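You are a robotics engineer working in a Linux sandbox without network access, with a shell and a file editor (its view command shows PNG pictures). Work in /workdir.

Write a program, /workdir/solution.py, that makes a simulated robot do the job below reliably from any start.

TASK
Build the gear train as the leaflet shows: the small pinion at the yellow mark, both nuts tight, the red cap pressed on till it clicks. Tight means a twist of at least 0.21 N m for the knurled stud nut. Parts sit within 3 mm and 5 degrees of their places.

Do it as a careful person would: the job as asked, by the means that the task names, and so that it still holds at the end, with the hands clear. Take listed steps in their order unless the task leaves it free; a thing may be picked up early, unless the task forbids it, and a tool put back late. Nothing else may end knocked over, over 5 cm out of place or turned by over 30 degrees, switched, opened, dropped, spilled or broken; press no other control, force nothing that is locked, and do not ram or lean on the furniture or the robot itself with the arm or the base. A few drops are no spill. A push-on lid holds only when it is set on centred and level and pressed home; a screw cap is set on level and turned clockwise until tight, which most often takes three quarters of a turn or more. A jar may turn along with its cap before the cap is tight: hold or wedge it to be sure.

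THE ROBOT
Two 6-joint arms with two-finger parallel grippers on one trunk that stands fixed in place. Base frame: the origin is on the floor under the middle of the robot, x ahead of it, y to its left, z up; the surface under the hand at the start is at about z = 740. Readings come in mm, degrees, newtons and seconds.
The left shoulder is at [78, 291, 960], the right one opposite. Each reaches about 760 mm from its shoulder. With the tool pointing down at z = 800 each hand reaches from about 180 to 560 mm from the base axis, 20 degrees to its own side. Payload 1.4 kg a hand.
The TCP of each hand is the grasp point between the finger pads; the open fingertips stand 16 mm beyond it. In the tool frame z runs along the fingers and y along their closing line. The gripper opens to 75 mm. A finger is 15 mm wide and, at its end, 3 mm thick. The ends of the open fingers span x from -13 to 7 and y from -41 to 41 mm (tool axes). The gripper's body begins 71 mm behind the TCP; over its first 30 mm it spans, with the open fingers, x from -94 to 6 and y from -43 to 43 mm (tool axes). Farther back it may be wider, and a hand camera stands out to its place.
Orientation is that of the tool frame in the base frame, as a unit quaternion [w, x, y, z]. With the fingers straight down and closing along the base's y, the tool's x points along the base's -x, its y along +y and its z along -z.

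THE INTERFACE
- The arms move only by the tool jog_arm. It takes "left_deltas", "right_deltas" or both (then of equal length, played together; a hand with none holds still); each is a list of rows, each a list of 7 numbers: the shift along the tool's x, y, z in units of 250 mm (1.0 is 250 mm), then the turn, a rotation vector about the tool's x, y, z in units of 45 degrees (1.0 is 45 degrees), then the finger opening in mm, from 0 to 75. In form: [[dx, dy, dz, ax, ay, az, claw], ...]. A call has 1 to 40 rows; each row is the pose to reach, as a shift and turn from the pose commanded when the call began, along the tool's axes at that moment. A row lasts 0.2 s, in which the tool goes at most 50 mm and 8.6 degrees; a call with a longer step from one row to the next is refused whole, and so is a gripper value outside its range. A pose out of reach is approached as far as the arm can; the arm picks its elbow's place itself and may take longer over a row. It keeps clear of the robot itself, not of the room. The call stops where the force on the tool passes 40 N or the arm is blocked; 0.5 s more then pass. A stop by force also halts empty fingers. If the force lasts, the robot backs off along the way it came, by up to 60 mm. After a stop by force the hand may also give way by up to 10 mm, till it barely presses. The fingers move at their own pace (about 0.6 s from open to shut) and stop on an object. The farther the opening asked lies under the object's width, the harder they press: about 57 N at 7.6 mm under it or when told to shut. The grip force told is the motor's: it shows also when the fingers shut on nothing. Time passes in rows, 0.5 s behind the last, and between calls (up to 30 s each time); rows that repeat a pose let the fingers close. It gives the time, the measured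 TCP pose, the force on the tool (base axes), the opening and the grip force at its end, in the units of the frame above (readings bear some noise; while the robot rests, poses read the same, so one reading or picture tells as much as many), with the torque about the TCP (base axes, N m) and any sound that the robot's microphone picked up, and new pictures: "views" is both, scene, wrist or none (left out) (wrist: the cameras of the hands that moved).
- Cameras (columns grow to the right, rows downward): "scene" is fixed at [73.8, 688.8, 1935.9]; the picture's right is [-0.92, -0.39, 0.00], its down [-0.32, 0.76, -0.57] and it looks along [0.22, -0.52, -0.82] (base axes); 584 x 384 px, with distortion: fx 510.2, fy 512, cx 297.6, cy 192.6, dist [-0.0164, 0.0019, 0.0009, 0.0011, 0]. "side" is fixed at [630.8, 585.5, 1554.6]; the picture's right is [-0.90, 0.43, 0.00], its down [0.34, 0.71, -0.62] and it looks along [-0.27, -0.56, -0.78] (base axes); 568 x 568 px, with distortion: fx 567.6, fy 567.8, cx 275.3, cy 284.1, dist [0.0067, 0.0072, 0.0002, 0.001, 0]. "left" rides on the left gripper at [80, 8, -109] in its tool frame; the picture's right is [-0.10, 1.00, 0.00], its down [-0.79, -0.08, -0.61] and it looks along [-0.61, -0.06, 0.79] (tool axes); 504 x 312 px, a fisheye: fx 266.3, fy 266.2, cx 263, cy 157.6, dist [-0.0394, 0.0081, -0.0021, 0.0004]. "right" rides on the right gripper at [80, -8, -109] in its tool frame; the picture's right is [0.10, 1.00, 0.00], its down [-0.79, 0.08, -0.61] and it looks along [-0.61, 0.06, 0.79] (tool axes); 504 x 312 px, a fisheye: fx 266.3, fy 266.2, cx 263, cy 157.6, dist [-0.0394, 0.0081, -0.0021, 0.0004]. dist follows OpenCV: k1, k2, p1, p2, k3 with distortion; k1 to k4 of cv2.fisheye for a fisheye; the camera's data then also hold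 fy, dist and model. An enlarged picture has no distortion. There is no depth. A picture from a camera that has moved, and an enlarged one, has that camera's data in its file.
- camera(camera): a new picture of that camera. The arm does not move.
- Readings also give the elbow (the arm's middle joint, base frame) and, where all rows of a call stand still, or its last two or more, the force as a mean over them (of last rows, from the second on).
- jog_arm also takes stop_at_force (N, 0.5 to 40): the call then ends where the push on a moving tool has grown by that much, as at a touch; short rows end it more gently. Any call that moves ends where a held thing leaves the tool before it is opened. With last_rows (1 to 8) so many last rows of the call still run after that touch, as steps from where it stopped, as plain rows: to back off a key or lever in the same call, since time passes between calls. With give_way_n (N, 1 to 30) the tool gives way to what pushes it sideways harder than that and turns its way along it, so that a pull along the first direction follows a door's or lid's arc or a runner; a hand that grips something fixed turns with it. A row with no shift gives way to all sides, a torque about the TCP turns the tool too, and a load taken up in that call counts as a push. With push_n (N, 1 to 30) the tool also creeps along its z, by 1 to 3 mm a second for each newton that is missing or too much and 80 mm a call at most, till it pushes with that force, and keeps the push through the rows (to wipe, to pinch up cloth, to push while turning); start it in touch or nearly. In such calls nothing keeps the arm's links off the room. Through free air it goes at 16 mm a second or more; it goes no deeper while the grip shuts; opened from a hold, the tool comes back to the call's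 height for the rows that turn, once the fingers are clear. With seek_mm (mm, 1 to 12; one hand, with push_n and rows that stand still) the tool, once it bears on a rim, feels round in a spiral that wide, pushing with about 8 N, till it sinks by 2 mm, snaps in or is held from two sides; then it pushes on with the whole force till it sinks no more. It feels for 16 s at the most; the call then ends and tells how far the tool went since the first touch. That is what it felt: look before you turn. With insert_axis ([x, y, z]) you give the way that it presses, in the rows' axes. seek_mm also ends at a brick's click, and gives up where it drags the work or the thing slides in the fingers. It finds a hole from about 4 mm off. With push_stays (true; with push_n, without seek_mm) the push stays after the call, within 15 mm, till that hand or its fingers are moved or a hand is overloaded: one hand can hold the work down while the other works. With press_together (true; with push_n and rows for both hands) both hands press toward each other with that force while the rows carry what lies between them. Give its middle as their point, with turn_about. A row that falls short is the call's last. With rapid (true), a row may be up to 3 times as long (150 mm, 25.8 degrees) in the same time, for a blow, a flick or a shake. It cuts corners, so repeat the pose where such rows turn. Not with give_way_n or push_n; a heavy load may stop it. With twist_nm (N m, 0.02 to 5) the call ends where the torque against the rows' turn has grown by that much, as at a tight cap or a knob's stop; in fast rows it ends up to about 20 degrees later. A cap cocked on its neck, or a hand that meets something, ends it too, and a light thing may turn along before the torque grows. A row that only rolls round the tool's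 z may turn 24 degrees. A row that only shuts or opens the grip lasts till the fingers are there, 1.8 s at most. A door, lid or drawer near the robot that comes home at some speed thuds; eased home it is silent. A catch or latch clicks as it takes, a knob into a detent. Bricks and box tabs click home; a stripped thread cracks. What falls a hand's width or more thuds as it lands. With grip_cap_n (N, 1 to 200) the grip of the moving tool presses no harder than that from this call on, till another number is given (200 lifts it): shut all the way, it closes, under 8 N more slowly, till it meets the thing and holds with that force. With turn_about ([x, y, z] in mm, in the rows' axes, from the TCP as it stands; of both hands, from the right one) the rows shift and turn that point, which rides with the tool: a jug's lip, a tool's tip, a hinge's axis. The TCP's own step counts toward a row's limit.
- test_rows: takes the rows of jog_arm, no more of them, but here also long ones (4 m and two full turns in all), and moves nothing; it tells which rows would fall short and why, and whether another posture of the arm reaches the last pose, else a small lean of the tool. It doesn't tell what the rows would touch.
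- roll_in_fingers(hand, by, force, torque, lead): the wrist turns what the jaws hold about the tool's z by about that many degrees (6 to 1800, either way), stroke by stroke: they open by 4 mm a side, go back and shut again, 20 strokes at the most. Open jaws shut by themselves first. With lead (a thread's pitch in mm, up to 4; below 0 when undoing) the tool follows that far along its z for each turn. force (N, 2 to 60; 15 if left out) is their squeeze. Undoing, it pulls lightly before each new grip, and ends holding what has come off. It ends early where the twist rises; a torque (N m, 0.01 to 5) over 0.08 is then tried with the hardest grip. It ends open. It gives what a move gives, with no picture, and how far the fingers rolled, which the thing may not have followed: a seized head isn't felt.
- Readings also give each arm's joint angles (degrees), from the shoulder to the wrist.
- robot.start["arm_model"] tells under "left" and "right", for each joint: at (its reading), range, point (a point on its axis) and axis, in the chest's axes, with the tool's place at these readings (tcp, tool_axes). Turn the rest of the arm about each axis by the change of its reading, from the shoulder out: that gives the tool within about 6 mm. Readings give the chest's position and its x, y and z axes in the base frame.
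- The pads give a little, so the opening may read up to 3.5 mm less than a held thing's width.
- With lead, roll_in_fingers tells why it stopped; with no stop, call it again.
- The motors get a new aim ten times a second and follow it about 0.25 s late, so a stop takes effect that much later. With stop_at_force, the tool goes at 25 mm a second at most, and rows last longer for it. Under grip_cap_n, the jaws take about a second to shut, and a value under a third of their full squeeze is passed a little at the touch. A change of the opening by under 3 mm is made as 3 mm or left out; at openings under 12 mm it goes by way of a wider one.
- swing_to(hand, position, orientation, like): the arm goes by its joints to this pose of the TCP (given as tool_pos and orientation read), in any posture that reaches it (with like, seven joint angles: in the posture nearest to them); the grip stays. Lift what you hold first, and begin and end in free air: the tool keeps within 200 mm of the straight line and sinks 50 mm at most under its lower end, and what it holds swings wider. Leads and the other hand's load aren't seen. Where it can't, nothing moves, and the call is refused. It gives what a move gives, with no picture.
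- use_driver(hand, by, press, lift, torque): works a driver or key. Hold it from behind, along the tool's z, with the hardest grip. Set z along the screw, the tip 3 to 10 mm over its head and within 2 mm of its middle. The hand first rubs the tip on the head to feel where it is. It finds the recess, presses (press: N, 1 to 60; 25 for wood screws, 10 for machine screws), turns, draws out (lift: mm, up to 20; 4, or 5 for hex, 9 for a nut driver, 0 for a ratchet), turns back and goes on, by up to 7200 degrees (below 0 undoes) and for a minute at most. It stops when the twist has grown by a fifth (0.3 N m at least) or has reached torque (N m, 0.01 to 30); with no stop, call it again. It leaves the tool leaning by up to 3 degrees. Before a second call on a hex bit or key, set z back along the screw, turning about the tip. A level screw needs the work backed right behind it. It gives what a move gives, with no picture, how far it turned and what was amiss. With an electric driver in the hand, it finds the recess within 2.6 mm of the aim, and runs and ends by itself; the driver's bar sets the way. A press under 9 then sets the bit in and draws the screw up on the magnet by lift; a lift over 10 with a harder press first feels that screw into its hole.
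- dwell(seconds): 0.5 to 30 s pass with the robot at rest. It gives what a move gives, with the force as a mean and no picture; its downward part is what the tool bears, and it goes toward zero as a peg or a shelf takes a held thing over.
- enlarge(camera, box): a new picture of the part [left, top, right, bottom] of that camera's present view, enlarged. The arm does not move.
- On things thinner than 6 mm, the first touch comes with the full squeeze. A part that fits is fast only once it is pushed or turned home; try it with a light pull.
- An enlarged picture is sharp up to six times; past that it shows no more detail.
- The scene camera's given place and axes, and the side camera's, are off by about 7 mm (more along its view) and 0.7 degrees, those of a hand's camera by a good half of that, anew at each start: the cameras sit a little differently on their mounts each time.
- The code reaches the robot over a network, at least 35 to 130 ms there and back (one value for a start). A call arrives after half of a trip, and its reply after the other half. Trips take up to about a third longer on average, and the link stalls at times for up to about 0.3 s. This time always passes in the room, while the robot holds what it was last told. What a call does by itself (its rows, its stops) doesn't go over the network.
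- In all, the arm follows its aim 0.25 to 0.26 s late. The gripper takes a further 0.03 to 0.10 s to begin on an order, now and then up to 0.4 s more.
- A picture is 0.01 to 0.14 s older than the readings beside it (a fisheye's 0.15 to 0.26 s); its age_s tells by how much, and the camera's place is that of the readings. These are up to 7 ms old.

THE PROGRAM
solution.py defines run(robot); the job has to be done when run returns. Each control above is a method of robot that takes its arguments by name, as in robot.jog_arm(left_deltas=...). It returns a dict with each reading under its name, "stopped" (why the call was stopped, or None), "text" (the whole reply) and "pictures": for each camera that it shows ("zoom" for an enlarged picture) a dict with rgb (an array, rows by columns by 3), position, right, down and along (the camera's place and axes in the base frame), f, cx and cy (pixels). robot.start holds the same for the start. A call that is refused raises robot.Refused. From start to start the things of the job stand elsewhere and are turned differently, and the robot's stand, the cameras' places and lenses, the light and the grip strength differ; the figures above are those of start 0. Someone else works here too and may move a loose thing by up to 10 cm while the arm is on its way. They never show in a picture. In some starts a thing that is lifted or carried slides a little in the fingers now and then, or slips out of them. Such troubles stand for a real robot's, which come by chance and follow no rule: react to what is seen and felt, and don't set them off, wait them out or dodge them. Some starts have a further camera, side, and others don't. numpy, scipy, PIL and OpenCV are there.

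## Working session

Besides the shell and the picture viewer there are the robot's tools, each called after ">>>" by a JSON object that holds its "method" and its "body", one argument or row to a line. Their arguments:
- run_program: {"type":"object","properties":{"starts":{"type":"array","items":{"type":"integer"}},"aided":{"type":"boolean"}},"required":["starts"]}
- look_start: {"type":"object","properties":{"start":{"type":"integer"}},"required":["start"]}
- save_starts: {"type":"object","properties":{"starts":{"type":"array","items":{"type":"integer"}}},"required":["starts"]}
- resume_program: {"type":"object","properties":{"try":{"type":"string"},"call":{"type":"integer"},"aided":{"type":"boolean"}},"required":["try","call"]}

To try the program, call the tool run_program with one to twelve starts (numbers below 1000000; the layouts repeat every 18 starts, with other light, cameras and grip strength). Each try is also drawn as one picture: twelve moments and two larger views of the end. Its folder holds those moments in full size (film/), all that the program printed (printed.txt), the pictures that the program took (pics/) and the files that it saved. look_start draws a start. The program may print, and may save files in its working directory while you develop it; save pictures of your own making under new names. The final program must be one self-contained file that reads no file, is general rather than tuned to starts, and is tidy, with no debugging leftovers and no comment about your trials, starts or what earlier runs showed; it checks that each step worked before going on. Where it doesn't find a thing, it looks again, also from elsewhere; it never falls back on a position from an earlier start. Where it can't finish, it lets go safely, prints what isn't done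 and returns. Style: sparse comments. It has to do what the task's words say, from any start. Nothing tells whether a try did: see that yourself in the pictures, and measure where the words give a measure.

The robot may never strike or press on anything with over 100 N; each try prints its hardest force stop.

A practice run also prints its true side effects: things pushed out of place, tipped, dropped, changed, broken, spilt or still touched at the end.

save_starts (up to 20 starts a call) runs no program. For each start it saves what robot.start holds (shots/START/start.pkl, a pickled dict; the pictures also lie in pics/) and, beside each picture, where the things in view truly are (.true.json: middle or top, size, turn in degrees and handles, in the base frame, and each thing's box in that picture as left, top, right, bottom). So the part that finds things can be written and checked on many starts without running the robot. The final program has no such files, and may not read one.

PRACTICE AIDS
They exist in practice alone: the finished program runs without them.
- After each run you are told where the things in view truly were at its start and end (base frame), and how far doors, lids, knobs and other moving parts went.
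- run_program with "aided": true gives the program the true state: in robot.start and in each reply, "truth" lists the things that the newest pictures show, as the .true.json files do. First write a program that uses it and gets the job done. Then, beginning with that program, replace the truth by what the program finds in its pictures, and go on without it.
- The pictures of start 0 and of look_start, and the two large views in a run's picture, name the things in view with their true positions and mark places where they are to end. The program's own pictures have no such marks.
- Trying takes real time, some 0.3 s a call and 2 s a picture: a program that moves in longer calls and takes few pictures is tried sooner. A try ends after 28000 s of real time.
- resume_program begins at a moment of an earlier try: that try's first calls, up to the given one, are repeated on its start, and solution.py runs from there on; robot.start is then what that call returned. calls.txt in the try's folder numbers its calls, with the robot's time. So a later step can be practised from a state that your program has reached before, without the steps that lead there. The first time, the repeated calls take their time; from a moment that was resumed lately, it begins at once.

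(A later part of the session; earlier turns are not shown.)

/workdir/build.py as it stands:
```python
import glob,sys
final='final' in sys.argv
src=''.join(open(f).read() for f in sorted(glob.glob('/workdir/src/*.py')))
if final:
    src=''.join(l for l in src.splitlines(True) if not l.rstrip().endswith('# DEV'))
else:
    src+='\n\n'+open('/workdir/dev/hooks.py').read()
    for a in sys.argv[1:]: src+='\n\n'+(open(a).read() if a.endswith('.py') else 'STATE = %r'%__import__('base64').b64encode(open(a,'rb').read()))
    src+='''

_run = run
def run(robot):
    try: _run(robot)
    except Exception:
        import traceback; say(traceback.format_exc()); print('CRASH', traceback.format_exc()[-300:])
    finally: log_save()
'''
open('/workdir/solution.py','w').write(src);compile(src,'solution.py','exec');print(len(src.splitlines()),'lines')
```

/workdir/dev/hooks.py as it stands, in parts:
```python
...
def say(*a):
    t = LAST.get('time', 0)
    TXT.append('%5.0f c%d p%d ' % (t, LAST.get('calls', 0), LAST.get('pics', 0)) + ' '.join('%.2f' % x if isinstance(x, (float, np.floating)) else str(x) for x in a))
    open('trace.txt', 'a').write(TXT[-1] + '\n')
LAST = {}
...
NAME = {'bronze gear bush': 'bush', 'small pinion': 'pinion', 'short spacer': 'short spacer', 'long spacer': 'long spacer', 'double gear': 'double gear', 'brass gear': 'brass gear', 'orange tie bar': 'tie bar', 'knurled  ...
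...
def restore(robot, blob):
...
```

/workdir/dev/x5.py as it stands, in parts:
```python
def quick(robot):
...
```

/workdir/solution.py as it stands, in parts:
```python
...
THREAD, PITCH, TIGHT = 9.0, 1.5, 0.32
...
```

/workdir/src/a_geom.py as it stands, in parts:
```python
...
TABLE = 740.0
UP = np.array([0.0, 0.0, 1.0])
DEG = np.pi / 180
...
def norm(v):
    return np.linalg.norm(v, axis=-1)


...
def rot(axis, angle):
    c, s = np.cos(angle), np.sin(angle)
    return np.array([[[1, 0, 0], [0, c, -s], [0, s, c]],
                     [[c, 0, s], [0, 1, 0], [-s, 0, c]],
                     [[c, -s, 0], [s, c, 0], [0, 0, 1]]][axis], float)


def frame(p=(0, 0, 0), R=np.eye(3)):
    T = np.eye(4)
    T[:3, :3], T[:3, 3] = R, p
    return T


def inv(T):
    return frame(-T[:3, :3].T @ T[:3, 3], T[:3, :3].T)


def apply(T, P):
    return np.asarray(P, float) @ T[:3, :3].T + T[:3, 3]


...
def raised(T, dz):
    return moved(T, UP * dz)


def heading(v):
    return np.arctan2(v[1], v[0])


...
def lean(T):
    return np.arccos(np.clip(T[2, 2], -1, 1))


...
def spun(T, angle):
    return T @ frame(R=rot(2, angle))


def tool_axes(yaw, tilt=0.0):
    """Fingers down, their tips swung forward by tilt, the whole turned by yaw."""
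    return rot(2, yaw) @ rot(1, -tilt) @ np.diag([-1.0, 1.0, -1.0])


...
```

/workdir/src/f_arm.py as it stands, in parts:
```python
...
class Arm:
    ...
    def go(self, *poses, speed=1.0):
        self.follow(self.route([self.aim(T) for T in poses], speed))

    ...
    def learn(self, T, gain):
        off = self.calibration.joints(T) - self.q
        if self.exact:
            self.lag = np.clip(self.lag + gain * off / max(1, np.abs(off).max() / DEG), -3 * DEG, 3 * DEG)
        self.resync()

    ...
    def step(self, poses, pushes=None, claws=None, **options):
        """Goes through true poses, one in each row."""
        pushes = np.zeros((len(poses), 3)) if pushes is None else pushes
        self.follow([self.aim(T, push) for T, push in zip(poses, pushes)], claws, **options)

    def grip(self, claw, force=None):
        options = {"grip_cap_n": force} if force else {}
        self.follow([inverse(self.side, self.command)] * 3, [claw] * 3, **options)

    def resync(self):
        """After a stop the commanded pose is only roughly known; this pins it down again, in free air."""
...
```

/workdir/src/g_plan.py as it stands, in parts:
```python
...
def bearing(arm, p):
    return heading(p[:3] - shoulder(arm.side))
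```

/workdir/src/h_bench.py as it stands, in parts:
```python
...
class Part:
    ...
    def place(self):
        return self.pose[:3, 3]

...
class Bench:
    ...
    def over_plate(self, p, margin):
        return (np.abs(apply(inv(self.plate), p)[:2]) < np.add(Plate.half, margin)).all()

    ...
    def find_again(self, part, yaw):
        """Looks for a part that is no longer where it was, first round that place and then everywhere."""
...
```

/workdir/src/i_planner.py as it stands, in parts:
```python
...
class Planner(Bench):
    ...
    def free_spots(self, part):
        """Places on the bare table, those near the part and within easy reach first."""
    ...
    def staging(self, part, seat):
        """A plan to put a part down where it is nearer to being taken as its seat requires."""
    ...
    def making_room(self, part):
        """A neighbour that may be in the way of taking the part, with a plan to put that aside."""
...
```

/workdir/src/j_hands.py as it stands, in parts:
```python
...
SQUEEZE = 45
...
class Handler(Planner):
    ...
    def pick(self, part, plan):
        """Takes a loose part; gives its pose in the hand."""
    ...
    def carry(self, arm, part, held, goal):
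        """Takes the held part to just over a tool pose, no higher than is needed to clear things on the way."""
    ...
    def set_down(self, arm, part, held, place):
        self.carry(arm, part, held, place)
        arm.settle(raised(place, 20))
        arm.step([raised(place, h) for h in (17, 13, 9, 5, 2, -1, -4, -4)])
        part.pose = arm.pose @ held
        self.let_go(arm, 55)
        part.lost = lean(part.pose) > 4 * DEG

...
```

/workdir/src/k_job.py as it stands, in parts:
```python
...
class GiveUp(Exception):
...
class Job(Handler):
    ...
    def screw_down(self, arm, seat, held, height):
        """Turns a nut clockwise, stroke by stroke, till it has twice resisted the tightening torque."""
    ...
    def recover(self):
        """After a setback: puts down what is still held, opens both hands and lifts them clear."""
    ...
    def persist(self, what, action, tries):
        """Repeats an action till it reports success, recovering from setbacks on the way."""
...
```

```bash
cd /workdir && cat > dev/x6.py <<'E'
def run(robot):
    b = quick(robot); rng = np.random.default_rng(int(robot.start['left_tool_pos'][0] * 10))
    seat = frame([0, 0, 4], rot(2, -90 * DEG))
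    for part in [p for p in b.loose if p.name not in ('double gear', 'brass gear', 'pinion')][1:]:
        try:
            holds = b.holds(part, range(10, 40, 5))
            if not holds: continue
            plan = holds[0]; arm = plan.arm; held = b.pick(part, plan)
            if rng.random() < 0.3: spot = apply(b.plate, [rng.uniform(-60, 60), rng.uniform(-110, 110), 90])
            else: spot = b.free_spots(part)[int(rng.integers(5, 40))] + UP * rng.uniform(50, 80)
            R = tool_axes(bearing(arm, spot), (40 if part.name == 'tie bar' else 60) * DEG) @ rot(0, rng.uniform(-.5, .5))
            T = frame(spot - R @ held[:3, 3], R)
            b.carry(arm, part, held, T); arm.go(T); arm.grip(75); b.in_hand, arm.load = None, 0.0
            part.pose = frame([*spot[:2], TABLE]); say('DROPPED', part.name, spot)
        except Setback as e:
            print(part.name, 'drop', e); b.in_hand = None; b.recover(); continue
        story = []
        def act():
            if part.lost:
                if not b.find_again(part, 0): raise GiveUp('not found')
                t = min([t for t in LAST['truth'] if NAME.get(t['name']) == part.name] or [dict(centre=[0, 0, 0], tilt=-1)], key=lambda t: norm(apply(b.G, t['centre']) - part.middle))
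                story.append('l%d/%d e%.0f' % (lean(part.pose) / DEG, t['tilt'], norm(apply(b.G, t['centre']) - part.middle))); say('FOUND', story[-1])
            if lean(part.pose) < 4 * DEG and not b.over_plate(part.middle, 5): return True
            who, plan = part, b.staging(part, seat)
            if plan.cost == np.inf: who, plan = b.making_room(part)
            if plan.cost == np.inf: raise GiveUp('no hold')
            say("STAGE", who.name, plan.cost, plan.arm.name, plan.gap, plan.place[:3, 3], lean(who.pose) / DEG, lean(plan.place @ inv(plan.pick) @ who.pose) / DEG)
            story.append('>%d' % (lean(plan.place @ inv(plan.pick) @ who.pose) / DEG))
            b.set_down(plan.arm, who, b.pick(who, plan), plan.place)
        try: b.recover(); b.persist(part.name, act, 8)
        except GiveUp as e: story.append(str(e))
        print(part.name, ' '.join(story))
E
python build.py dev/x6.py
```

```text
2079 lines
```

>>> {"method": "run_program", "body": {
  "starts": [13,5],
  "aided": true
}}

```text
start 13: the program ran to its end; ended at 0 s after 0 calls; force stops 0; side effects: none; picture: runs/023_start13/film.png
truly, at the start (base frame, mm): bronze gear bush middle [460.0, 288.0, 761.0], turned 150.0 degrees; bronze gear bush middle [253.0, 132.0, 761.0], turned 161.0 degrees; bronze gear bush middle [224.0, 203.0, 761.0], turned 115.0 degrees; small pinion middle [343.0, 291.0, 746.0], turned 161.0 degrees; short spacer middle [450.0, 234.0, 746.0], turned 137.0 degrees; long spacer middle [435.0, 375.0, 752.0], turned -13.0 degrees; double gear middle [318.0, -107.0, 758.0], turned 176.0 degrees; brass gear middle [279.0, -222.0, 752.0], turned -58.0 degrees; orange tie bar middle [493.0, -36.0, 745.0], turned -79.0 degrees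; knurled stud nut middle [532.0, 236.0, 749.0], turned 9.0 degrees; knurled stud nut middle [562.0, 358.0, 749.0], turned -108.0 degrees; red dust cap middle [407.0, -118.0, 748.0], turned -2.0 degrees; green gear quadrant middle [355.0, 100.0, 784.0], turned -90.0 degrees
truly, at the end (base frame, mm): bronze gear bush middle [460.0, 288.0, 761.0], turned 150.0 degrees; bronze gear bush middle [253.0, 132.0, 761.0], turned 161.0 degrees; bronze gear bush middle [224.0, 203.0, 761.0], turned 115.0 degrees; small pinion middle [343.0, 291.0, 746.0], turned 161.0 degrees; short spacer middle [450.0, 234.0, 746.0], turned 137.0 degrees; long spacer middle [435.0, 375.0, 752.0], turned -13.0 degrees; double gear middle [318.0, -107.0, 758.0], turned 176.0 degrees; brass gear middle [279.0, -222.0, 752.0], turned -58.0 degrees; orange tie bar middle [493.0, -36.0, 745.0], turned -79.0 degrees; knurled stud nut middle [532.0, 236.0, 749.0], turned 9.0 degrees; knurled stud nut middle [562.0, 358.0, 749.0], turned -108.0 degrees; red dust cap middle [407.0, -118.0, 748.0], turned -2.0 degrees; green gear quadrant middle [355.0, 100.0, 784.0], turned -90.0 degrees
CRASH l last):
  File "solution.py", line 2076, in run
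    try: _run(robot)
         ~~~~^^^^^^^
  File "solution.py", line 2041, in run
    b = quick(robot); rng = np.random.default_rng(int(robot.start['left_tool_pos'][0] * 10))
        ^^^^^
NameError: name 'quick' is not defined. Did you mean: 'quit'?

start 5: the program ran to its end; ended at 0 s after 0 calls; force stops 0; side effects: none; picture: runs/023_start5/film.png
truly, at the start (base frame, mm): bronze gear bush middle [256.0, 78.0, 761.0], turned -109.0 degrees; bronze gear bush middle [257.0, 370.0, 761.0], turned 12.0 degrees; bronze gear bush middle [416.0, 450.0, 761.0], turned 21.0 degrees; small pinion middle [257.0, 158.0, 746.0], turned -83.0 degrees; short spacer middle [343.0, 244.0, 746.0], turned 66.0 degrees; long spacer middle [449.0, 116.0, 752.0], turned 9.0 degrees; double gear middle [257.0, -238.0, 758.0], turned 8.0 degrees; brass gear middle [245.0, -384.0, 752.0], turned -88.0 degrees; orange tie bar middle [482.0, -88.0, 745.0], turned -126.0 degrees; knurled stud nut middle [448.0, 172.0, 749.0], turned 112.0 degrees; knurled stud nut middle [418.0, 245.0, 749.0], turned -113.0 degrees; red dust cap middle [436.0, -201.0, 748.0], turned 133.0 degrees; green gear quadrant middle [355.0, 0.0, 784.0], turned -90.0 degrees; leaflet middle [706.0, 20.0, 873.0], turned -100.0 degrees
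truly, at the end (base frame, mm): bronze gear bush middle [256.0, 78.0, 761.0], turned -109.0 degrees; bronze gear bush middle [257.0, 370.0, 761.0], turned 12.0 degrees; bronze gear bush middle [416.0, 450.0, 761.0], turned 21.0 degrees; small pinion middle [257.0, 158.0, 746.0], turned -83.0 degrees; short spacer middle [343.0, 244.0, 746.0], turned 66.0 degrees; long spacer middle [449.0, 116.0, 752.0], turned 9.0 degrees; double gear middle [257.0, -238.0, 758.0], turned 8.0 degrees; brass gear middle [245.0, -384.0, 752.0], turned -88.0 degrees; orange tie bar middle [482.0, -88.0, 745.0], turned -126.0 degrees; knurled stud nut middle [448.0, 172.0, 749.0], turned 112.0 degrees; knurled stud nut middle [418.0, 245.0, 749.0], turned -113.0 degrees; red dust cap middle [436.0, -201.0, 748.0], turned 133.0 degrees; green gear quadrant middle [355.0, 0.0, 784.0], turned -90.0 degrees; leaflet middle [706.0, 20.0, 873.0], turned -100.0 degrees
CRASH l last):
  File "solution.py", line 2076, in run
    try: _run(robot)
         ~~~~^^^^^^^
  File "solution.py", line 2041, in run
    b = quick(robot); rng = np.random.default_rng(int(robot.start['left_tool_pos'][0] * 10))
        ^^^^^
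NameError: name 'quick' is not defined. Did you mean: 'quit'?
```

```bash
cd /workdir && sed -n '1,9p' dev/x5.py >> dev/hooks.py && tail -3 dev/hooks.py && python build.py dev/x6.py
```

```text
    b.G = G
    return b

2088 lines
```

>>> {"method": "run_program", "body": {
  "starts": [13,5],
  "aided": true
}}

```text
start 13: the program ran to its end; ended at 551 s after 210 calls; force stops 0; side effects: none; picture: runs/024_start13/film.png
truly, at the start (base frame, mm): bronze gear bush middle [460.0, 288.0, 761.0], turned 150.0 degrees; bronze gear bush middle [253.0, 132.0, 761.0], turned 161.0 degrees; bronze gear bush middle [224.0, 203.0, 761.0], turned 115.0 degrees; small pinion middle [343.0, 291.0, 746.0], turned 161.0 degrees; short spacer middle [450.0, 234.0, 746.0], turned 137.0 degrees; long spacer middle [435.0, 375.0, 752.0], turned -13.0 degrees; double gear middle [318.0, -107.0, 758.0], turned 176.0 degrees; brass gear middle [279.0, -222.0, 752.0], turned -58.0 degrees; orange tie bar middle [493.0, -36.0, 745.0], turned -79.0 degrees; knurled stud nut middle [532.0, 236.0, 749.0], turned 9.0 degrees; knurled stud nut middle [562.0, 358.0, 749.0], turned -108.0 degrees; red dust cap middle [407.0, -118.0, 748.0], turned -2.0 degrees; green gear quadrant middle [355.0, 100.0, 784.0], turned -90.0 degrees
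truly, at the end (base frame, mm): bronze gear bush middle [460.0, 288.0, 761.0], turned 150.0 degrees; bronze gear bush middle [425.0, -250.0, 761.0], turned -66.0 degrees; bronze gear bush middle [450.0, 153.0, 761.0], turned -165.0 degrees; small pinion middle [343.0, 291.0, 746.0], turned 161.0 degrees; short spacer middle [409.0, -66.0, 746.0], turned 101.0 degrees; long spacer middle [420.0, 395.0, 752.0], turned 95.0 degrees; double gear middle [318.0, -107.0, 758.0], turned 176.0 degrees; brass gear middle [279.0, -222.0, 752.0], turned -58.0 degrees; orange tie bar middle [491.0, -37.0, 745.0], turned -80.0 degrees; knurled stud nut middle [405.0, -174.0, 749.0], turned -39.0 degrees; knurled stud nut middle [314.0, 367.0, 749.0], turned -94.0 degrees; red dust cap middle [433.0, -324.0, 748.0], turned -155.0 degrees; chain oil tin middle [779.0, -383.0, 795.0], turned -93.0 degrees; green gear quadrant middle [355.0, 100.0, 784.0], turned -90.0 degrees; carton middle [781.0, -519.0, 760.0], turned -95.0 degrees; leaflet middle [699.0, 80.0, 873.0], turned -98.0 degrees
bush l96/98 e5 >18 l0/0 e3
bush l0/0 e1
short spacer l0/0 e1
long spacer l90/90 e2 >168 l0/0 e1
tie bar drop a pose is out of reach
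nut l0/0 e3
nut drop a pose is out of reach
cap l179/180 e4 >101 l89/90 e4 >19 l0/0 e3

start 5: the program ran to its end; ended at 597 s after 237 calls; force stops 0; side effects: none; picture: runs/024_start5/film.png
truly, at the start (base frame, mm): bronze gear bush middle [256.0, 78.0, 761.0], turned -109.0 degrees; bronze gear bush middle [257.0, 370.0, 761.0], turned 12.0 degrees; bronze gear bush middle [416.0, 450.0, 761.0], turned 21.0 degrees; small pinion middle [257.0, 158.0, 746.0], turned -83.0 degrees; short spacer middle [343.0, 244.0, 746.0], turned 66.0 degrees; long spacer middle [449.0, 116.0, 752.0], turned 9.0 degrees; double gear middle [257.0, -238.0, 758.0], turned 8.0 degrees; brass gear middle [245.0, -384.0, 752.0], turned -88.0 degrees; orange tie bar middle [482.0, -88.0, 745.0], turned -126.0 degrees; knurled stud nut middle [448.0, 172.0, 749.0], turned 112.0 degrees; knurled stud nut middle [418.0, 245.0, 749.0], turned -113.0 degrees; red dust cap middle [436.0, -201.0, 748.0], turned 133.0 degrees; green gear quadrant middle [355.0, 0.0, 784.0], turned -90.0 degrees; leaflet middle [706.0, 20.0, 873.0], turned -100.0 degrees
truly, at the end (base frame, mm): bronze gear bush middle [256.0, 78.0, 761.0], turned -109.0 degrees; bronze gear bush middle [328.0, 465.0, 761.0], turned 4.0 degrees; bronze gear bush middle [450.0, 325.0, 761.0], turned -130.0 degrees; small pinion middle [257.0, 158.0, 746.0], turned -83.0 degrees; short spacer middle [412.0, 402.0, 746.0], turned 95.0 degrees; long spacer middle [394.0, 156.0, 752.0], turned -99.0 degrees; double gear middle [257.0, -238.0, 758.0], turned 8.0 degrees; brass gear middle [245.0, -384.0, 752.0], turned -88.0 degrees; orange tie bar middle [406.0, -321.0, 745.0], turned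 176.0 degrees; knurled stud nut middle [342.0, 246.0, 749.0], turned 128.0 degrees; knurled stud nut middle [316.0, 282.0, 754.0], turned -108.0 degrees; red dust cap middle [252.0, 14.0, 748.0], turned -178.0 degrees; green gear quadrant middle [355.0, 0.0, 784.0], turned -90.0 degrees
bush l97/98 e2 >19 l0/0 e3
bush l97/98 e1 >97 l97/97 e1 >19 l0/0 e2
short spacer l0/0 e2
long spacer l90/90 e2 >168 l0/180 e1
tie bar l24/25 e1 >0
nut drop a pose was out of reach
nut drop a pose is out of reach
cap l0/0 e2
```

```bash
cd /workdir && python build.py
```

```text
2054 lines
```

>>> {"method": "run_program", "body": {
  "starts": [154,156,157,158,159,161,129,142]
}}

```text
start 154: the program ran to its end; ended at 1241 s after 566 calls; force stops 0; side effects: none; picture: runs/025_start154/film.png
truly, at the start (base frame, mm): bronze gear bush middle [296.0, -25.0, 761.0], turned -29.0 degrees; bronze gear bush middle [275.0, -123.0, 761.0], turned -170.0 degrees; bronze gear bush middle [277.0, 83.0, 761.0], turned 47.0 degrees; small pinion middle [527.0, 75.0, 746.0], turned -16.0 degrees; short spacer middle [505.0, 145.0, 746.0], turned 47.0 degrees; long spacer middle [283.0, 216.0, 752.0], turned 170.0 degrees; double gear middle [396.0, -327.0, 758.0], turned -169.0 degrees; brass gear middle [328.0, -458.0, 752.0], turned -168.0 degrees; orange tie bar middle [514.0, -321.0, 745.0], turned 136.0 degrees; knurled stud nut middle [512.0, -70.0, 749.0], turned -166.0 degrees; knurled stud nut middle [611.0, 152.0, 749.0], turned -79.0 degrees; red dust cap middle [513.0, -133.0, 748.0], turned -46.0 degrees; green gear quadrant middle [405.0, -100.0, 784.0], turned -90.0 degrees
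truly, at the end (base frame, mm): bronze gear bush middle [405.0, -100.0, 783.0], turned -40.0 degrees; bronze gear bush middle [405.0, -48.0, 783.0], turned 165.0 degrees; bronze gear bush middle [405.0, -152.0, 783.0], turned 20.0 degrees; small pinion middle [405.0, -48.0, 772.0], turned -51.0 degrees; short spacer middle [405.0, -152.0, 772.0], turned 20.0 degrees; long spacer middle [405.0, -48.0, 790.0], turned 153.0 degrees; double gear middle [405.0, -100.0, 784.0], turned -101.0 degrees; brass gear middle [405.0, -152.0, 791.0], turned -70.0 degrees; orange tie bar middle [404.0, -100.0, 809.0], turned -90.0 degrees; knurled stud nut middle [405.0, -48.0, 823.0], turned 153.0 degrees; knurled stud nut middle [405.0, -152.0, 823.0], turned -141.0 degrees; red dust cap middle [405.0, -100.0, 822.0], turned -46.0 degrees; green gear quadrant middle [405.0, -100.0, 784.0], turned -90.0 degrees
fitting the brass gear: the brass gear is not where it was seen
The gear train is built.

start 156: the program ran to its end; ended at 1270 s after 567 calls; force stops 0; side effects: none; picture: runs/025_start156/film.png
truly, at the start (base frame, mm): bronze gear bush middle [564.0, 97.0, 761.0], turned 170.0 degrees; bronze gear bush middle [400.0, 381.0, 761.0], turned -96.0 degrees; bronze gear bush middle [352.0, 297.0, 761.0], turned -155.0 degrees; small pinion middle [351.0, 210.0, 746.0], turned -48.0 degrees; short spacer middle [617.0, 328.0, 746.0], turned -137.0 degrees; long spacer middle [511.0, 200.0, 752.0], turned -46.0 degrees; double gear middle [373.0, -235.0, 758.0], turned 90.0 degrees; brass gear middle [430.0, -368.0, 752.0], turned 159.0 degrees; orange tie bar middle [527.0, -202.0, 745.0], turned 90.0 degrees; knurled stud nut middle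 [599.0, 191.0, 749.0], turned 132.0 degrees; knurled stud nut middle [505.0, 352.0, 749.0], turned -17.0 degrees; red dust cap middle [596.0, -167.0, 748.0], turned -116.0 degrees; green gear quadrant middle [455.0, 50.0, 784.0], turned -90.0 degrees
truly, at the end (base frame, mm): bronze gear bush middle [455.0, -2.0, 783.0], turned 159.0 degrees; bronze gear bush middle [455.0, 50.0, 783.0], turned -139.0 degrees; bronze gear bush middle [455.0, 102.0, 783.0], turned -178.0 degrees; small pinion middle [455.0, 102.0, 772.0], turned -40.0 degrees; short spacer middle [455.0, -2.0, 772.0], turned 180.0 degrees; long spacer middle [455.0, 102.0, 790.0], turned -101.0 degrees; double gear middle [456.0, 50.0, 784.0], turned 135.0 degrees; brass gear middle [454.0, -2.0, 791.0], turned -137.0 degrees; orange tie bar middle [455.0, 50.0, 809.0], turned -90.0 degrees; knurled stud nut middle [455.0, -2.0, 823.0], turned 93.0 degrees; knurled stud nut middle [455.0, 102.0, 823.0], turned -68.0 degrees; red dust cap middle [455.0, 50.0, 822.0], turned -110.0 degrees; green gear quadrant middle [455.0, 50.0, 784.0], turned -90.0 degrees
fitting the cap: the cap is not where it was seen
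The gear train is built.

start 157: the program ran to its end; ended at 1448 s after 632 calls; force stops 0; side effects: none; picture: runs/025_start157/film.png
truly, at the start (base frame, mm): bronze gear bush middle [460.0, 288.0, 761.0], turned 150.0 degrees; bronze gear bush middle [253.0, 132.0, 761.0], turned 161.0 degrees; bronze gear bush middle [224.0, 203.0, 761.0], turned 115.0 degrees; small pinion middle [343.0, 291.0, 746.0], turned 161.0 degrees; short spacer middle [450.0, 234.0, 746.0], turned 137.0 degrees; long spacer middle [435.0, 375.0, 752.0], turned -13.0 degrees; double gear middle [318.0, -107.0, 758.0], turned 176.0 degrees; brass gear middle [279.0, -222.0, 752.0], turned -58.0 degrees; orange tie bar middle [493.0, -36.0, 745.0], turned -79.0 degrees; knurled stud nut middle [532.0, 236.0, 749.0], turned 9.0 degrees; knurled stud nut middle [562.0, 358.0, 749.0], turned -108.0 degrees; red dust cap middle [407.0, -118.0, 748.0], turned -2.0 degrees; green gear quadrant middle [355.0, 100.0, 784.0], turned -90.0 degrees
truly, at the end (base frame, mm): bronze gear bush middle [355.0, 152.0, 783.0], turned 127.0 degrees; bronze gear bush middle [355.0, 100.0, 783.0], turned -163.0 degrees; bronze gear bush middle [355.0, 48.0, 783.0], turned 147.0 degrees; small pinion middle [354.0, 152.0, 772.0], turned 117.0 degrees; short spacer middle [355.0, 48.0, 772.0], turned 101.0 degrees; long spacer middle [354.0, 152.0, 790.0], turned -72.0 degrees; double gear middle [355.0, 100.0, 784.0], turned -145.0 degrees; brass gear middle [355.0, 48.0, 791.0], turned -61.0 degrees; orange tie bar middle [355.0, 100.0, 809.0], turned -90.0 degrees; knurled stud nut middle [355.0, 152.0, 823.0], turned -20.0 degrees; knurled stud nut middle [355.0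, 48.0, 823.0], turned -179.0 degrees; red dust cap middle [355.0, 100.0, 822.0], turned 19.0 degrees; green gear quadrant middle [355.0, 100.0, 784.0], turned -90.0 degrees
fitting the brass gear: stopped in row 9 (right hand): the held thing left the tool; the comma
fitting the nut: the nut is not where it was seen
The gear train is built.

start 158: the program ran to its end; ended at 1270 s after 577 calls; force stops 0; side effects: none; picture: runs/025_start158/film.png
truly, at the start (base frame, mm): bronze gear bush middle [541.0, 38.0, 761.0], turned 110.0 degrees; bronze gear bush middle [344.0, 462.0, 761.0], turned 111.0 degrees; bronze gear bush middle [502.0, 287.0, 761.0], turned -73.0 degrees; small pinion middle [442.0, 402.0, 746.0], turned -97.0 degrees; short spacer middle [537.0, 374.0, 746.0], turned -24.0 degrees; long spacer middle [503.0, 170.0, 752.0], turned 45.0 degrees; double gear middle [422.0, -105.0, 758.0], turned -118.0 degrees; brass gear middle [366.0, -227.0, 752.0], turned -180.0 degrees; orange tie bar middle [540.0, -251.0, 745.0], turned -113.0 degrees; knurled stud nut middle [423.0, 280.0, 749.0], turned 136.0 degrees; knurled stud nut middle [345.0, 334.0, 749.0], turned -48.0 degrees; red dust cap middle [579.0, -41.0, 748.0], turned -150.0 degrees; green gear quadrant middle [405.0, 100.0, 784.0], turned -90.0 degrees
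truly, at the end (base frame, mm): bronze gear bush middle [405.0, 48.0, 783.0], turned 100.0 degrees; bronze gear bush middle [405.0, 100.0, 783.0], turned 42.0 degrees; bronze gear bush middle [405.0, 152.0, 783.0], turned -98.0 degrees; small pinion middle [405.0, 152.0, 772.0], turned -137.0 degrees; short spacer middle [405.0, 48.0, 772.0], turned -80.0 degrees; long spacer middle [405.0, 152.0, 790.0], turned 33.0 degrees; double gear middle [405.0, 100.0, 784.0], turned -85.0 degrees; brass gear middle [405.0, 48.0, 791.0], turned -137.0 degrees; orange tie bar middle [405.0, 100.0, 809.0], turned -90.0 degrees; knurled stud nut middle [405.0, 152.0, 823.0], turned 95.0 degrees; knurled stud nut middle [405.0, 48.0, 823.0], turned -126.0 degrees; red dust cap middle [405.0, 100.0, 822.0], turned -117.0 degrees; green gear quadrant middle [405.0, 100.0, 784.0], turned -90.0 degrees
fitting the nut: the nut lies otherwise than planned for
The gear train is built.

start 159: the program ran to its end; ended at 1328 s after 618 calls; force stops 0; side effects: none; picture: runs/025_start159/film.png
truly, at the start (base frame, mm): bronze gear bush middle [456.0, 286.0, 761.0], turned 145.0 degrees; bronze gear bush middle [528.0, -8.0, 761.0], turned 88.0 degrees; bronze gear bush middle [540.0, 198.0, 761.0], turned 116.0 degrees; small pinion middle [331.0, 139.0, 746.0], turned -62.0 degrees; short spacer middle [321.0, -57.0, 746.0], turned 31.0 degrees; long spacer middle [329.0, 231.0, 752.0], turned 122.0 degrees; double gear middle [272.0, -224.0, 758.0], turned -164.0 degrees; brass gear middle [358.0, -465.0, 752.0], turned -133.0 degrees; orange tie bar middle [406.0, -261.0, 745.0], turned 95.0 degrees; knurled stud nut middle [484.0, 103.0,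 749.0], turned -80.0 degrees; knurled stud nut middle [447.0, 193.0, 749.0], turned -42.0 degrees; red dust cap middle [557.0, -133.0, 748.0], turned 36.0 degrees; green gear quadrant middle [405.0, -50.0, 784.0], turned -90.0 degrees
truly, at the end (base frame, mm): bronze gear bush middle [405.0, 2.0, 783.0], turned 95.0 degrees; bronze gear bush middle [405.0, -102.0, 783.0], turned 77.0 degrees; bronze gear bush middle [405.0, -50.0, 783.0], turned 82.0 degrees; small pinion middle [405.0, 2.0, 772.0], turned -81.0 degrees; short spacer middle [405.0, -102.0, 772.0], turned 51.0 degrees; long spacer middle [405.0, 2.0, 790.0], turned 87.0 degrees; double gear middle [405.0, -50.0, 784.0], turned -180.0 degrees; brass gear middle [405.0, -102.0, 791.0], turned -46.0 degrees; orange tie bar middle [405.0, -50.0, 809.0], turned -90.0 degrees; knurled stud nut middle [405.0, -102.0, 823.0], turned -109.0 degrees; knurled stud nut middle [405.0, 2.0, 823.0], turned -92.0 degrees; red dust cap middle [405.0, -50.0, 822.0], turned 57.0 degrees; green gear quadrant middle [405.0, -50.0, 784.0], turned -90.0 degrees
fitting the nut: a pose was out of reach
The gear train is built.

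start 161: the program ran to its end; ended at 1241 s after 578 calls; force stops 0; side effects: none; picture: runs/025_start161/film.png
truly, at the start (base frame, mm): bronze gear bush middle [310.0, 22.0, 761.0], turned 69.0 degrees; bronze gear bush middle [527.0, -17.0, 761.0], turned 179.0 degrees; bronze gear bush middle [576.0, 86.0, 761.0], turned 155.0 degrees; small pinion middle [350.0, 179.0, 746.0], turned -146.0 degrees; short spacer middle [539.0, 289.0, 746.0], turned -29.0 degrees; long spacer middle [568.0, 171.0, 752.0], turned 44.0 degrees; double gear middle [360.0, -180.0, 758.0], turned 95.0 degrees; brass gear middle [307.0, -304.0, 752.0], turned 106.0 degrees; orange tie bar middle [485.0, -372.0, 745.0], turned -121.0 degrees; knurled stud nut middle [553.0, 33.0, 749.0], turned -164.0 degrees; knurled stud nut middle [516.0, 189.0, 749.0], turned 21.0 degrees; red dust cap middle [512.0, -232.0, 748.0], turned 34.0 degrees; green gear quadrant middle [405.0, 0.0, 784.0], turned -90.0 degrees
truly, at the end (base frame, mm): bronze gear bush middle [405.0, 52.0, 783.0], turned 92.0 degrees; bronze gear bush middle [405.0, 0.0, 783.0], turned -170.0 degrees; bronze gear bush middle [405.0, -52.0, 783.0], turned 134.0 degrees; small pinion middle [405.0, 52.0, 772.0], turned -153.0 degrees; short spacer middle [405.0, -52.0, 772.0], turned -73.0 degrees; long spacer middle [405.0, 52.0, 790.0], turned 10.0 degrees; double gear middle [405.0, 0.0, 784.0], turned 135.0 degrees; brass gear middle [405.0, -52.0, 791.0], turned 144.0 degrees; orange tie bar middle [405.0, 0.0, 809.0], turned -90.0 degrees; knurled stud nut middle [405.0, -52.0, 823.0], turned 157.0 degrees; knurled stud nut middle [405.0, 52.0, 823.0], turned -17.0 degrees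; red dust cap middle [405.0, 0.0, 822.0], turned 68.0 degrees
The gear train is built.

start 129: the program ran to its end; ended at 1290 s after 578 calls; force stops 0; side effects: none; picture: runs/025_start129/film.png
truly, at the start (base frame, mm): bronze gear bush middle [461.0, -35.0, 761.0], turned -62.0 degrees; bronze gear bush middle [191.0, -104.0, 761.0], turned 16.0 degrees; bronze gear bush middle [287.0, 239.0, 761.0], turned 84.0 degrees; small pinion middle [329.0, 61.0, 746.0], turned 67.0 degrees; short spacer middle [388.0, -21.0, 746.0], turned -89.0 degrees; long spacer middle [430.0, 233.0, 752.0], turned 33.0 degrees; double gear middle [237.0, -287.0, 758.0], turned -177.0 degrees; brass gear middle [259.0, -453.0, 752.0], turned -117.0 degrees; orange tie bar middle [445.0, -422.0, 745.0], turned -139.0 degrees; knurled stud nut middle [388.0, 177.0, 749.0], turned -135.0 degrees; knurled stud nut middle [476.0, 20.0, 749.0], turned -107.0 degrees; red dust cap middle [409.0, -273.0, 748.0], turned 81.0 degrees; green gear quadrant middle [305.0, -100.0, 784.0], turned -90.0 degrees; leaflet middle [657.0, -73.0, 873.0], turned -95.0 degrees
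truly, at the end (base frame, mm): bronze gear bush middle [305.0, -48.0, 783.0], turned -54.0 degrees; bronze gear bush middle [305.0, -152.0, 783.0], turned 12.0 degrees; bronze gear bush middle [305.0, -100.0, 783.0], turned 45.0 degrees; small pinion middle [305.0, -48.0, 772.0], turned 56.0 degrees; short spacer middle [305.0, -152.0, 772.0], turned -52.0 degrees; long spacer middle [305.0, -48.0, 790.0], turned -22.0 degrees; double gear middle [305.0, -100.0, 784.0], turned -38.0 degrees; brass gear middle [305.0, -152.0, 791.0], turned 12.0 degrees; orange tie bar middle [305.0, -100.0, 809.0], turned -90.0 degrees; knurled stud nut middle [305.0, -48.0, 823.0], turned 176.0 degrees; knurled stud nut middle [305.0, -152.0, 823.0], turned -122.0 degrees; red dust cap middle [305.0, -100.0, 822.0], turned 111.0 degrees; green gear quadrant middle [305.0, -100.0, 784.0], turned -90.0 degrees
The gear train is built.

start 142: the program ran to its end; ended at 1289 s after 573 calls; force stops 0; side effects: none; picture: runs/025_start142/film.png
truly, at the start (base frame, mm): bronze gear bush middle [346.0, 10.0, 761.0], turned -73.0 degrees; bronze gear bush middle [358.0, 250.0, 761.0], turned -131.0 degrees; bronze gear bush middle [419.0, 280.0, 761.0], turned 105.0 degrees; small pinion middle [567.0, 108.0, 746.0], turned -5.0 degrees; short spacer middle [572.0, -38.0, 746.0], turned 85.0 degrees; long spacer middle [543.0, 39.0, 752.0], turned -106.0 degrees; double gear middle [368.0, -265.0, 758.0], turned 60.0 degrees; brass gear middle [331.0, -419.0, 752.0], turned -5.0 degrees; orange tie bar middle [535.0, -428.0, 745.0], turned -67.0 degrees; knurled stud nut middle [394.0, 168.0, 749.0], turned 165.0 degrees; knurled stud nut middle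 [525.0, 184.0, 749.0], turned 75.0 degrees; red dust cap middle [582.0, -203.0, 748.0], turned -157.0 degrees; green gear quadrant middle [455.0, -50.0, 784.0], turned -90.0 degrees
truly, at the end (base frame, mm): bronze gear bush middle [455.0, -50.0, 783.0], turned -99.0 degrees; bronze gear bush middle [455.0, 2.0, 783.0], turned -157.0 degrees; bronze gear bush middle [455.0, -102.0, 783.0], turned 47.0 degrees; small pinion middle [455.0, 2.0, 772.0], turned -75.0 degrees; short spacer middle [455.0, -102.0, 772.0], turned 50.0 degrees; long spacer middle [455.0, 2.0, 790.0], turned -165.0 degrees; double gear middle [455.0, -50.0, 784.0], turned 130.0 degrees; brass gear middle [455.0, -102.0, 791.0], turned 77.0 degrees; orange tie bar middle [455.0, -50.0, 809.0], turned -90.0 degrees; knurled stud nut middle [455.0, -102.0, 823.0], turned 125.0 degrees; knurled stud nut middle [455.0, 2.0, 823.0], turned 36.0 degrees; red dust cap middle [455.0, -50.0, 822.0], turned -135.0 degrees; green gear quadrant middle [455.0, -50.0, 784.0], turned -90.0 degrees
The gear train is built.
```

```bash
cd /workdir; grep -n -B8 -A14 "SETBACK" runs/025_start159/trace.txt | cut -c1-330; for f in runs/025*/trace.txt; do echo $f; grep -A1 "torque grew" $f | grep stroke | cut -c1-120; done
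```

```text
325-  974 c462 p137    stroke 1 8.67 [ 0.07 -1.46  8.69] -39.32 0.02 [-2.3  2.9  0.1] 26.20
326-  979 c464 p137    return [0.78 0.41 1.06] 1.53
327-  984 c466 p137    stroke 2 8.34 [ 0.06 -0.86  7.4 ] -39.09 0.05 [-1.6  2.   2.5] 26.80
328-  989 c468 p137    return [0.36 1.2  0.15] 1.34
329-  994 c470 p137    stroke 3 8.01 [ 0.26 -1.61  7.99] -39.07 0.02 [-3.   3.4  1.9] 26.80
330-  999 c472 p137    return [-1.64  0.61 -0.44] 1.94
331- 1004 c474 p137    stroke 4 7.68 [ 0.89 -3.45  8.55] -39.12 0.02 [-2.   2.4  3.3] 26.20
332- 1006 c475 p137   reply left None ["left hand out of reach, approached as far as the arm can: row 1 (row 1: the arm can't take that pose from this posture; short by 0.0 mm and 3.0 degrees)"]
333: 1006 c475 p137 SETBACK a pose was out of reach
334- 1018 c480 p139 plate 0.74 303 [-0.3  -0.36 -1.17] [ 0.14 -0.25  0.12]
335- 1018 c480 p139 SEATED nut 0.23 0.87 [ 0.24 -0.05  7.27] [ 0.22 -0.41] 0.00 [ 0.18 -0.17  0.34]
336- 1018 c480 p139 PLAN nut 3.02 right 50 [ 32.3   25.91 102.73  32.11   1.77  -2.92] [ 32.3   26.61 103.51  30.63   1.77  -2.92]
337- 1022 c482 p140 loose nut 0.23 0.90 [-1.93 -0.35 -0.02] 81.25 [ 0.18 -0.19  0.34]
338- 1027 c484 p140 at grasp [-0.44  0.39 -1.37] [-0.6  0.4 -0.1]
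339- 1029 c485 p140 gripped 26.50 41.60 [-0.38  0.05 -0.14]
340- 1029 c485 p140 checkpoint 485
341- 1033 c487 p140    return [-0.62 -0.61 -2.95] 3.52
342- 1035 c488 p140    return [-0.58 -1.05 -0.77] 1.58
343- 1040 c490 p140    stroke 0 7.27 [0.35 1.19 9.3 ] -39.28 0.02 [-0.3 -0.6  0.9] 26.50
344- 1045 c492 p140    return [-0.41  0.51 -0.29] 0.76
345- 1050 c494 p140    stroke 1 6.94 [0.47 1.35 8.  ] -39.43 0.07 [-0.9 -1.5 -1. ] 26.50
346- 1055 c496 p140    return [-0.3   0.56  0.73] 1.07
347- 1060 c498 p140    stroke 2 6.61 [0.17 1.67 6.88] -39.08 0.05 [-0.7 -1.8  0. ] 27.00
runs/025_start129/trace.txt
  906 c406 p114    stroke 27 0.08 [-0.27 -0.98 -0.36] 7.76 -0.11 [-0.8 -0.8 -0.5] 26.50
  913 c411 p114    stroke 28 -0.05 [2.   0.99 1.78] 37.12 -0.04 [-0.2  0.5  0.2] 26.20
 1238 c545 p123    stroke 27 0.06 [1.07 0.97 1.2 ] 12.23 -0.08 [0.  0.1 0.5] 26.50
 1245 c550 p123    stroke 28 -0.05 [ 0.38  1.2  -0.15] 38.68 -0.04 [-1.8  0.1  1. ] 26.50
runs/025_start142/trace.txt
  906 c403 p103    stroke 27 0.10 [ 2.6  -1.49  0.11] -5.16 -0.15 [ 1.7 -1.2  0.5] 26.20
  918 c409 p103    stroke 28 -0.09 [ 2.86 -0.93  1.22] 24.83 -0.04 [-0.5 -0.9 -0.1] 26.20
 1236 c541 p110    stroke 27 0.06 [1.17 0.82 0.86] 10.68 0.00 [-0.7  0.2  2.1] 26.60
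 1243 c546 p110    stroke 28 -0.06 [0.69 2.01 2.8 ] 38.84 -0.04 [ 1.1 -0.2 -0.2] 26.70
runs/025_start154/trace.txt
  836 c381 p106    stroke 27 0.08 [1.1  1.25 2.85] 10.49 -0.09 [ 1.   0.9 -0.6] 26.50
  847 c388 p106    stroke 28 -0.04 [ 0.76 -1.02  1.33] 39.35 -0.01 [-0.7 -0.2  1.4] 26.70
 1178 c529 p117    stroke 27 0.13 [ 1.11 -1.8   0.62] -7.21 -0.11 [ 0.6 -0.4  0.2] 26.20
 1188 c535 p117    stroke 28 -0.07 [ 1.6  -0.1   2.64] 38.68 -0.10 [-1.   3.3 -1.5] 26.70
runs/025_start156/trace.txt
  856 c383 p104    stroke 27 0.12 [2.16 0.07 1.8 ] -1.55 -0.07 [ 0.5  0.2 -0.2] 26.40
  866 c388 p104    stroke 28 -0.06 [1.47 0.55 1.93] 28.10 -0.03 [ 0.  -0.2  1.3] 26.40
 1182 c520 p111    stroke 27 0.11 [ 3.95 -1.59 -0.36] -6.53 -0.10 [ 0.  -0.3 -0.1] 26.40
 1192 c525 p111    stroke 28 -0.09 [4.22 0.01 1.56] 23.05 -0.08 [ 0.2 -0.2 -0.3] 26.40
runs/025_start157/trace.txt
 1070 c464 p156    stroke 27 0.08 [-0.35 -0.17  1.18] 5.61 -0.09 [-1.   1.4  0.5] 26.80
 1077 c469 p156    stroke 28 -0.06 [ 0.08 -0.9   2.35] 38.91 -0.04 [-0.8  0.9  0.4] 26.80
 1390 c600 p163    stroke 27 0.09 [ 0.35 -0.67  2.9 ] 3.30 -0.14 [-0.8 -0.1  0.4] 26.40
 1400 c606 p163    stroke 28 -0.07 [2.77 1.5  4.46] 32.75 -0.05 [ 1.  -0.4 -0.3] 26.40
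runs/025_start158/trace.txt
  866 c397 p114    stroke 27 0.08 [0.79 0.24 1.29] 10.87 -0.04 [ 0.7 -0.5 -0.8] 26.40
  876 c403 p114    stroke 28 -0.04 [-0.75 -0.57  1.14] 39.15 -0.03 [0.  0.  0.4] 26.50
 1202 c541 p122    stroke 27 0.08 [ 0.95 -0.1   1.14] 8.57 -0.10 [ 0.1  0.2 -0.4] 26.50
 1209 c546 p122    stroke 28 -0.05 [-0.38 -0.6   0.78] 38.85 -0.05 [-0.3 -0.7  1.2] 26.50
runs/025_start159/trace.txt
  909 c427 p130    stroke 27 0.10 [ 1.51 -0.37 -0.52] -0.71 -0.17 [-0.6 -1.  -0.5] 26.20
  918 c432 p130    stroke 28 -0.07 [2.39 0.67 1.69] 27.45 -0.10 [-0.8  0.5 -0.2] 26.20
 1263 c579 p140    stroke 22 0.00 [-0.19  1.42  2.22] -6.59 -0.18 [-0.2  1.   0.5] 26.20
 1274 c584 p140    stroke 23 -0.19 [-3.24  3.14  3.18] 20.58 0.00 [ 0.1 -0.3  0.3] 26.20
runs/025_start161/trace.txt
  856 c400 p116    stroke 27 0.09 [ 0.63 -0.9   2.2 ] 4.36 -0.05 [-0.5  0.1 -0.2] 26.40
  864 c405 p116    stroke 28 -0.06 [ 0.58 -0.26  1.13] 33.39 -0.07 [ 0.   0.2 -0.1] 26.40
 1182 c543 p125    stroke 27 0.09 [ 0.13 -0.4   1.2 ] 8.24 -0.08 [ 0.2 -0.1  0.2] 27.20
 1189 c548 p125    stroke 28 -0.04 [ 1.6  -0.7   1.92] 39.70 -0.05 [ 1.3  0.8 -1.5] 26.80
```

View /workdir/runs/025_start157/film.png

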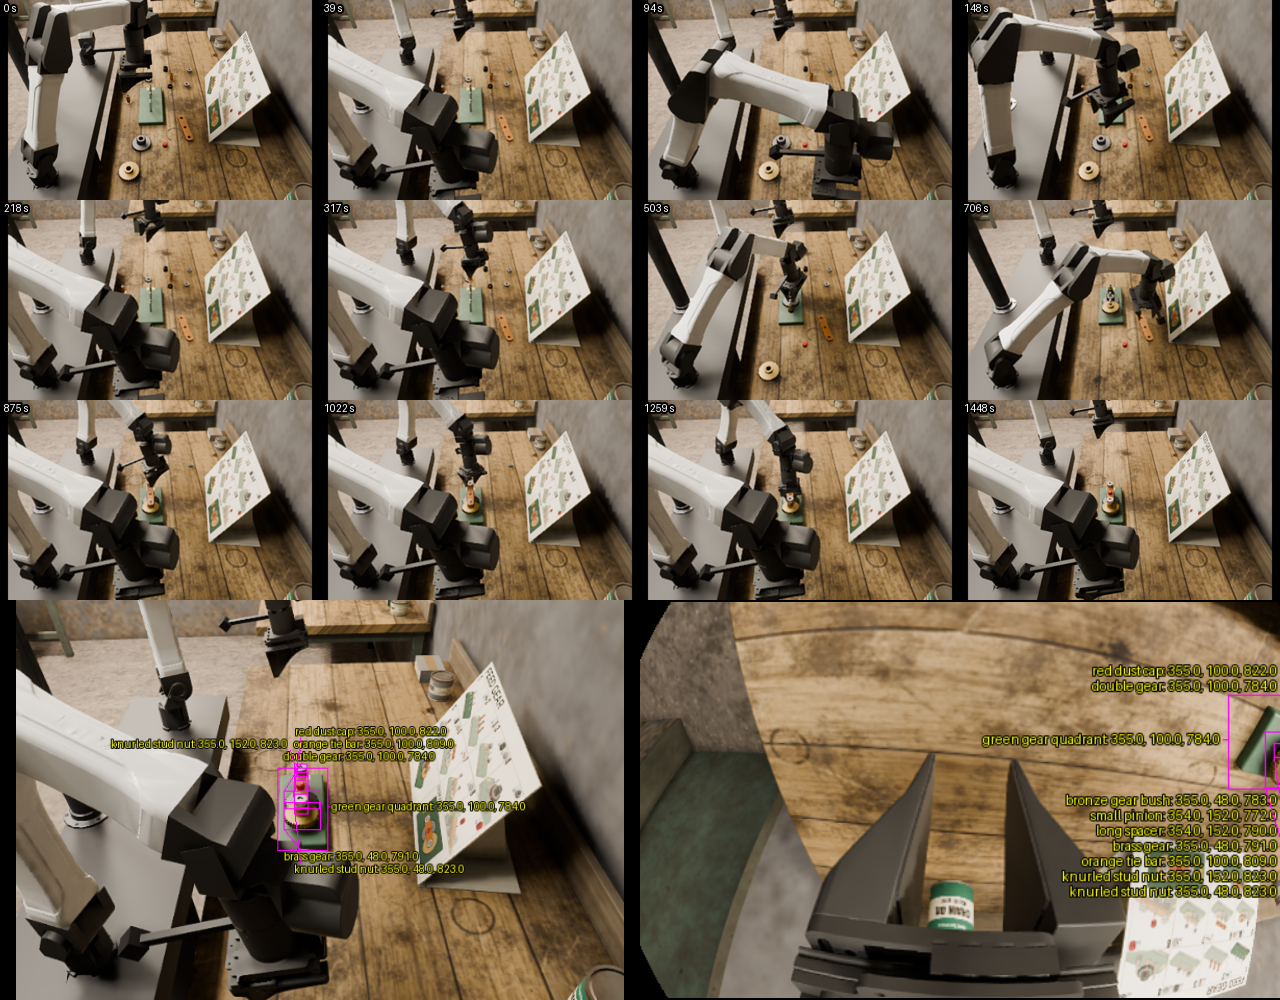

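```bash
cd /workdir && grep -l "crack" runs/*/trace.txt; grep -h "checkpoint" runs/025_start154/trace.txt | tr '\n' ';'; grep -h "torque grew" runs/025_start154/trace.txt | cut -c1-400; cat > dev/x7.py <<'E'
def run(robot):
    b, m = restore(robot, STATE); arm, seat, held, plate = m['arm'], m['seat'], m['held'], m['plate']
    S = plate @ seat; arm.holding = 28
    b.screw_down(arm, S, held, THREAD)
    tool = lambda a: spun(raised(S, 1), a * DEG) @ inv(held)
    arm.grip(41); arm.resync()
    for k in range(2):
        arm.step([tool(a) for a in (30, 25, 20, 15, 12, 10, 10, 10)]); arm.learn(tool(10), 0.7)
    out = []
    for a in (9, 8, 7):
        arm.step([tool(a)] * 4); out.append('%.1f:%.2f/%.2f' % (a, heading((inv(S) @ arm.pose @ held)[:, 0]) / DEG, arm.torque))
    print('free', ' '.join(out)); out = []
    arm.grip(0, SQUEEZE)
    for a in np.arange(7, -9, -0.5):
        arm.step([tool(a)] * 4); out.append('%.1f:%.2f/%.2f' % (a, heading((inv(S) @ arm.pose @ held)[:, 0]) / DEG, arm.torque))
    print('held', ' '.join(out))
E
ls runs/025_start154/state*
```

```text
  169 c63 p27 checkpoint 63;  204 c83 p34 checkpoint 83;  239 c102 p41 checkpoint 102;  289 c127 p50 checkpoint 127;  324 c148 p59 checkpoint 148;  365 c169 p66 checkpoint 169;  404 c191 p75 checkpoint 191;  477 c224 p88 checkpoint 224;  521 c246 p97 checkpoint 246;  551 c266 p106 checkpoint 266;  893 c414 p117 checkpoint 414; 1225 c555 p124 checkpoint 555;  836 c381 p106   reply right stopped in row 6 (right hand): the torque grew by the amount asked; the commanded pose is now the measured one ['stopped in row 6 (right hand): the torque grew by the amount asked; the commanded pose is now the measured one']
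  847 c388 p106   reply right stopped in row 3 (right hand): the torque grew by the amount asked; the commanded pose is now the measured one ['stopped in row 3 (right hand): the torque grew by the amount asked; the commanded pose is now the measured one']
 1178 c529 p117   reply left stopped in row 9 (left hand): the torque grew by the amount asked; the commanded pose is now the measured one ['stopped in row 9 (left hand): the torque grew by the amount asked; the commanded pose is now the measured one']
 1188 c535 p117   reply left stopped in row 3 (left hand): the torque grew by the amount asked; the commanded pose is now the measured one ['stopped in row 3 (left hand): the torque grew by the amount asked; the commanded pose is now the measured one']
runs/025_start154/state_102.pkl
runs/025_start154/state_127.pkl
runs/025_start154/state_148.pkl
runs/025_start154/state_169.pkl
runs/025_start154/state_191.pkl
runs/025_start154/state_224.pkl
runs/025_start154/state_246.pkl
runs/025_start154/state_266.pkl
runs/025_start154/state_414.pkl
runs/025_start154/state_555.pkl
runs/025_start154/state_63.pkl
runs/025_start154/state_83.pkl
```

```bash
cd /workdir && python build.py dev/x7.py runs/025_start154/state_266.pkl; sed -n '264,268p' runs/025_start154/calls.txt | cut -c1-150
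```

```text
2074 lines
264 548.9 s enlarge
265 549.1 s enlarge
266 551.2 s jog_arm
267 552.6 s jog_arm
268 555.0 s jog_arm
```

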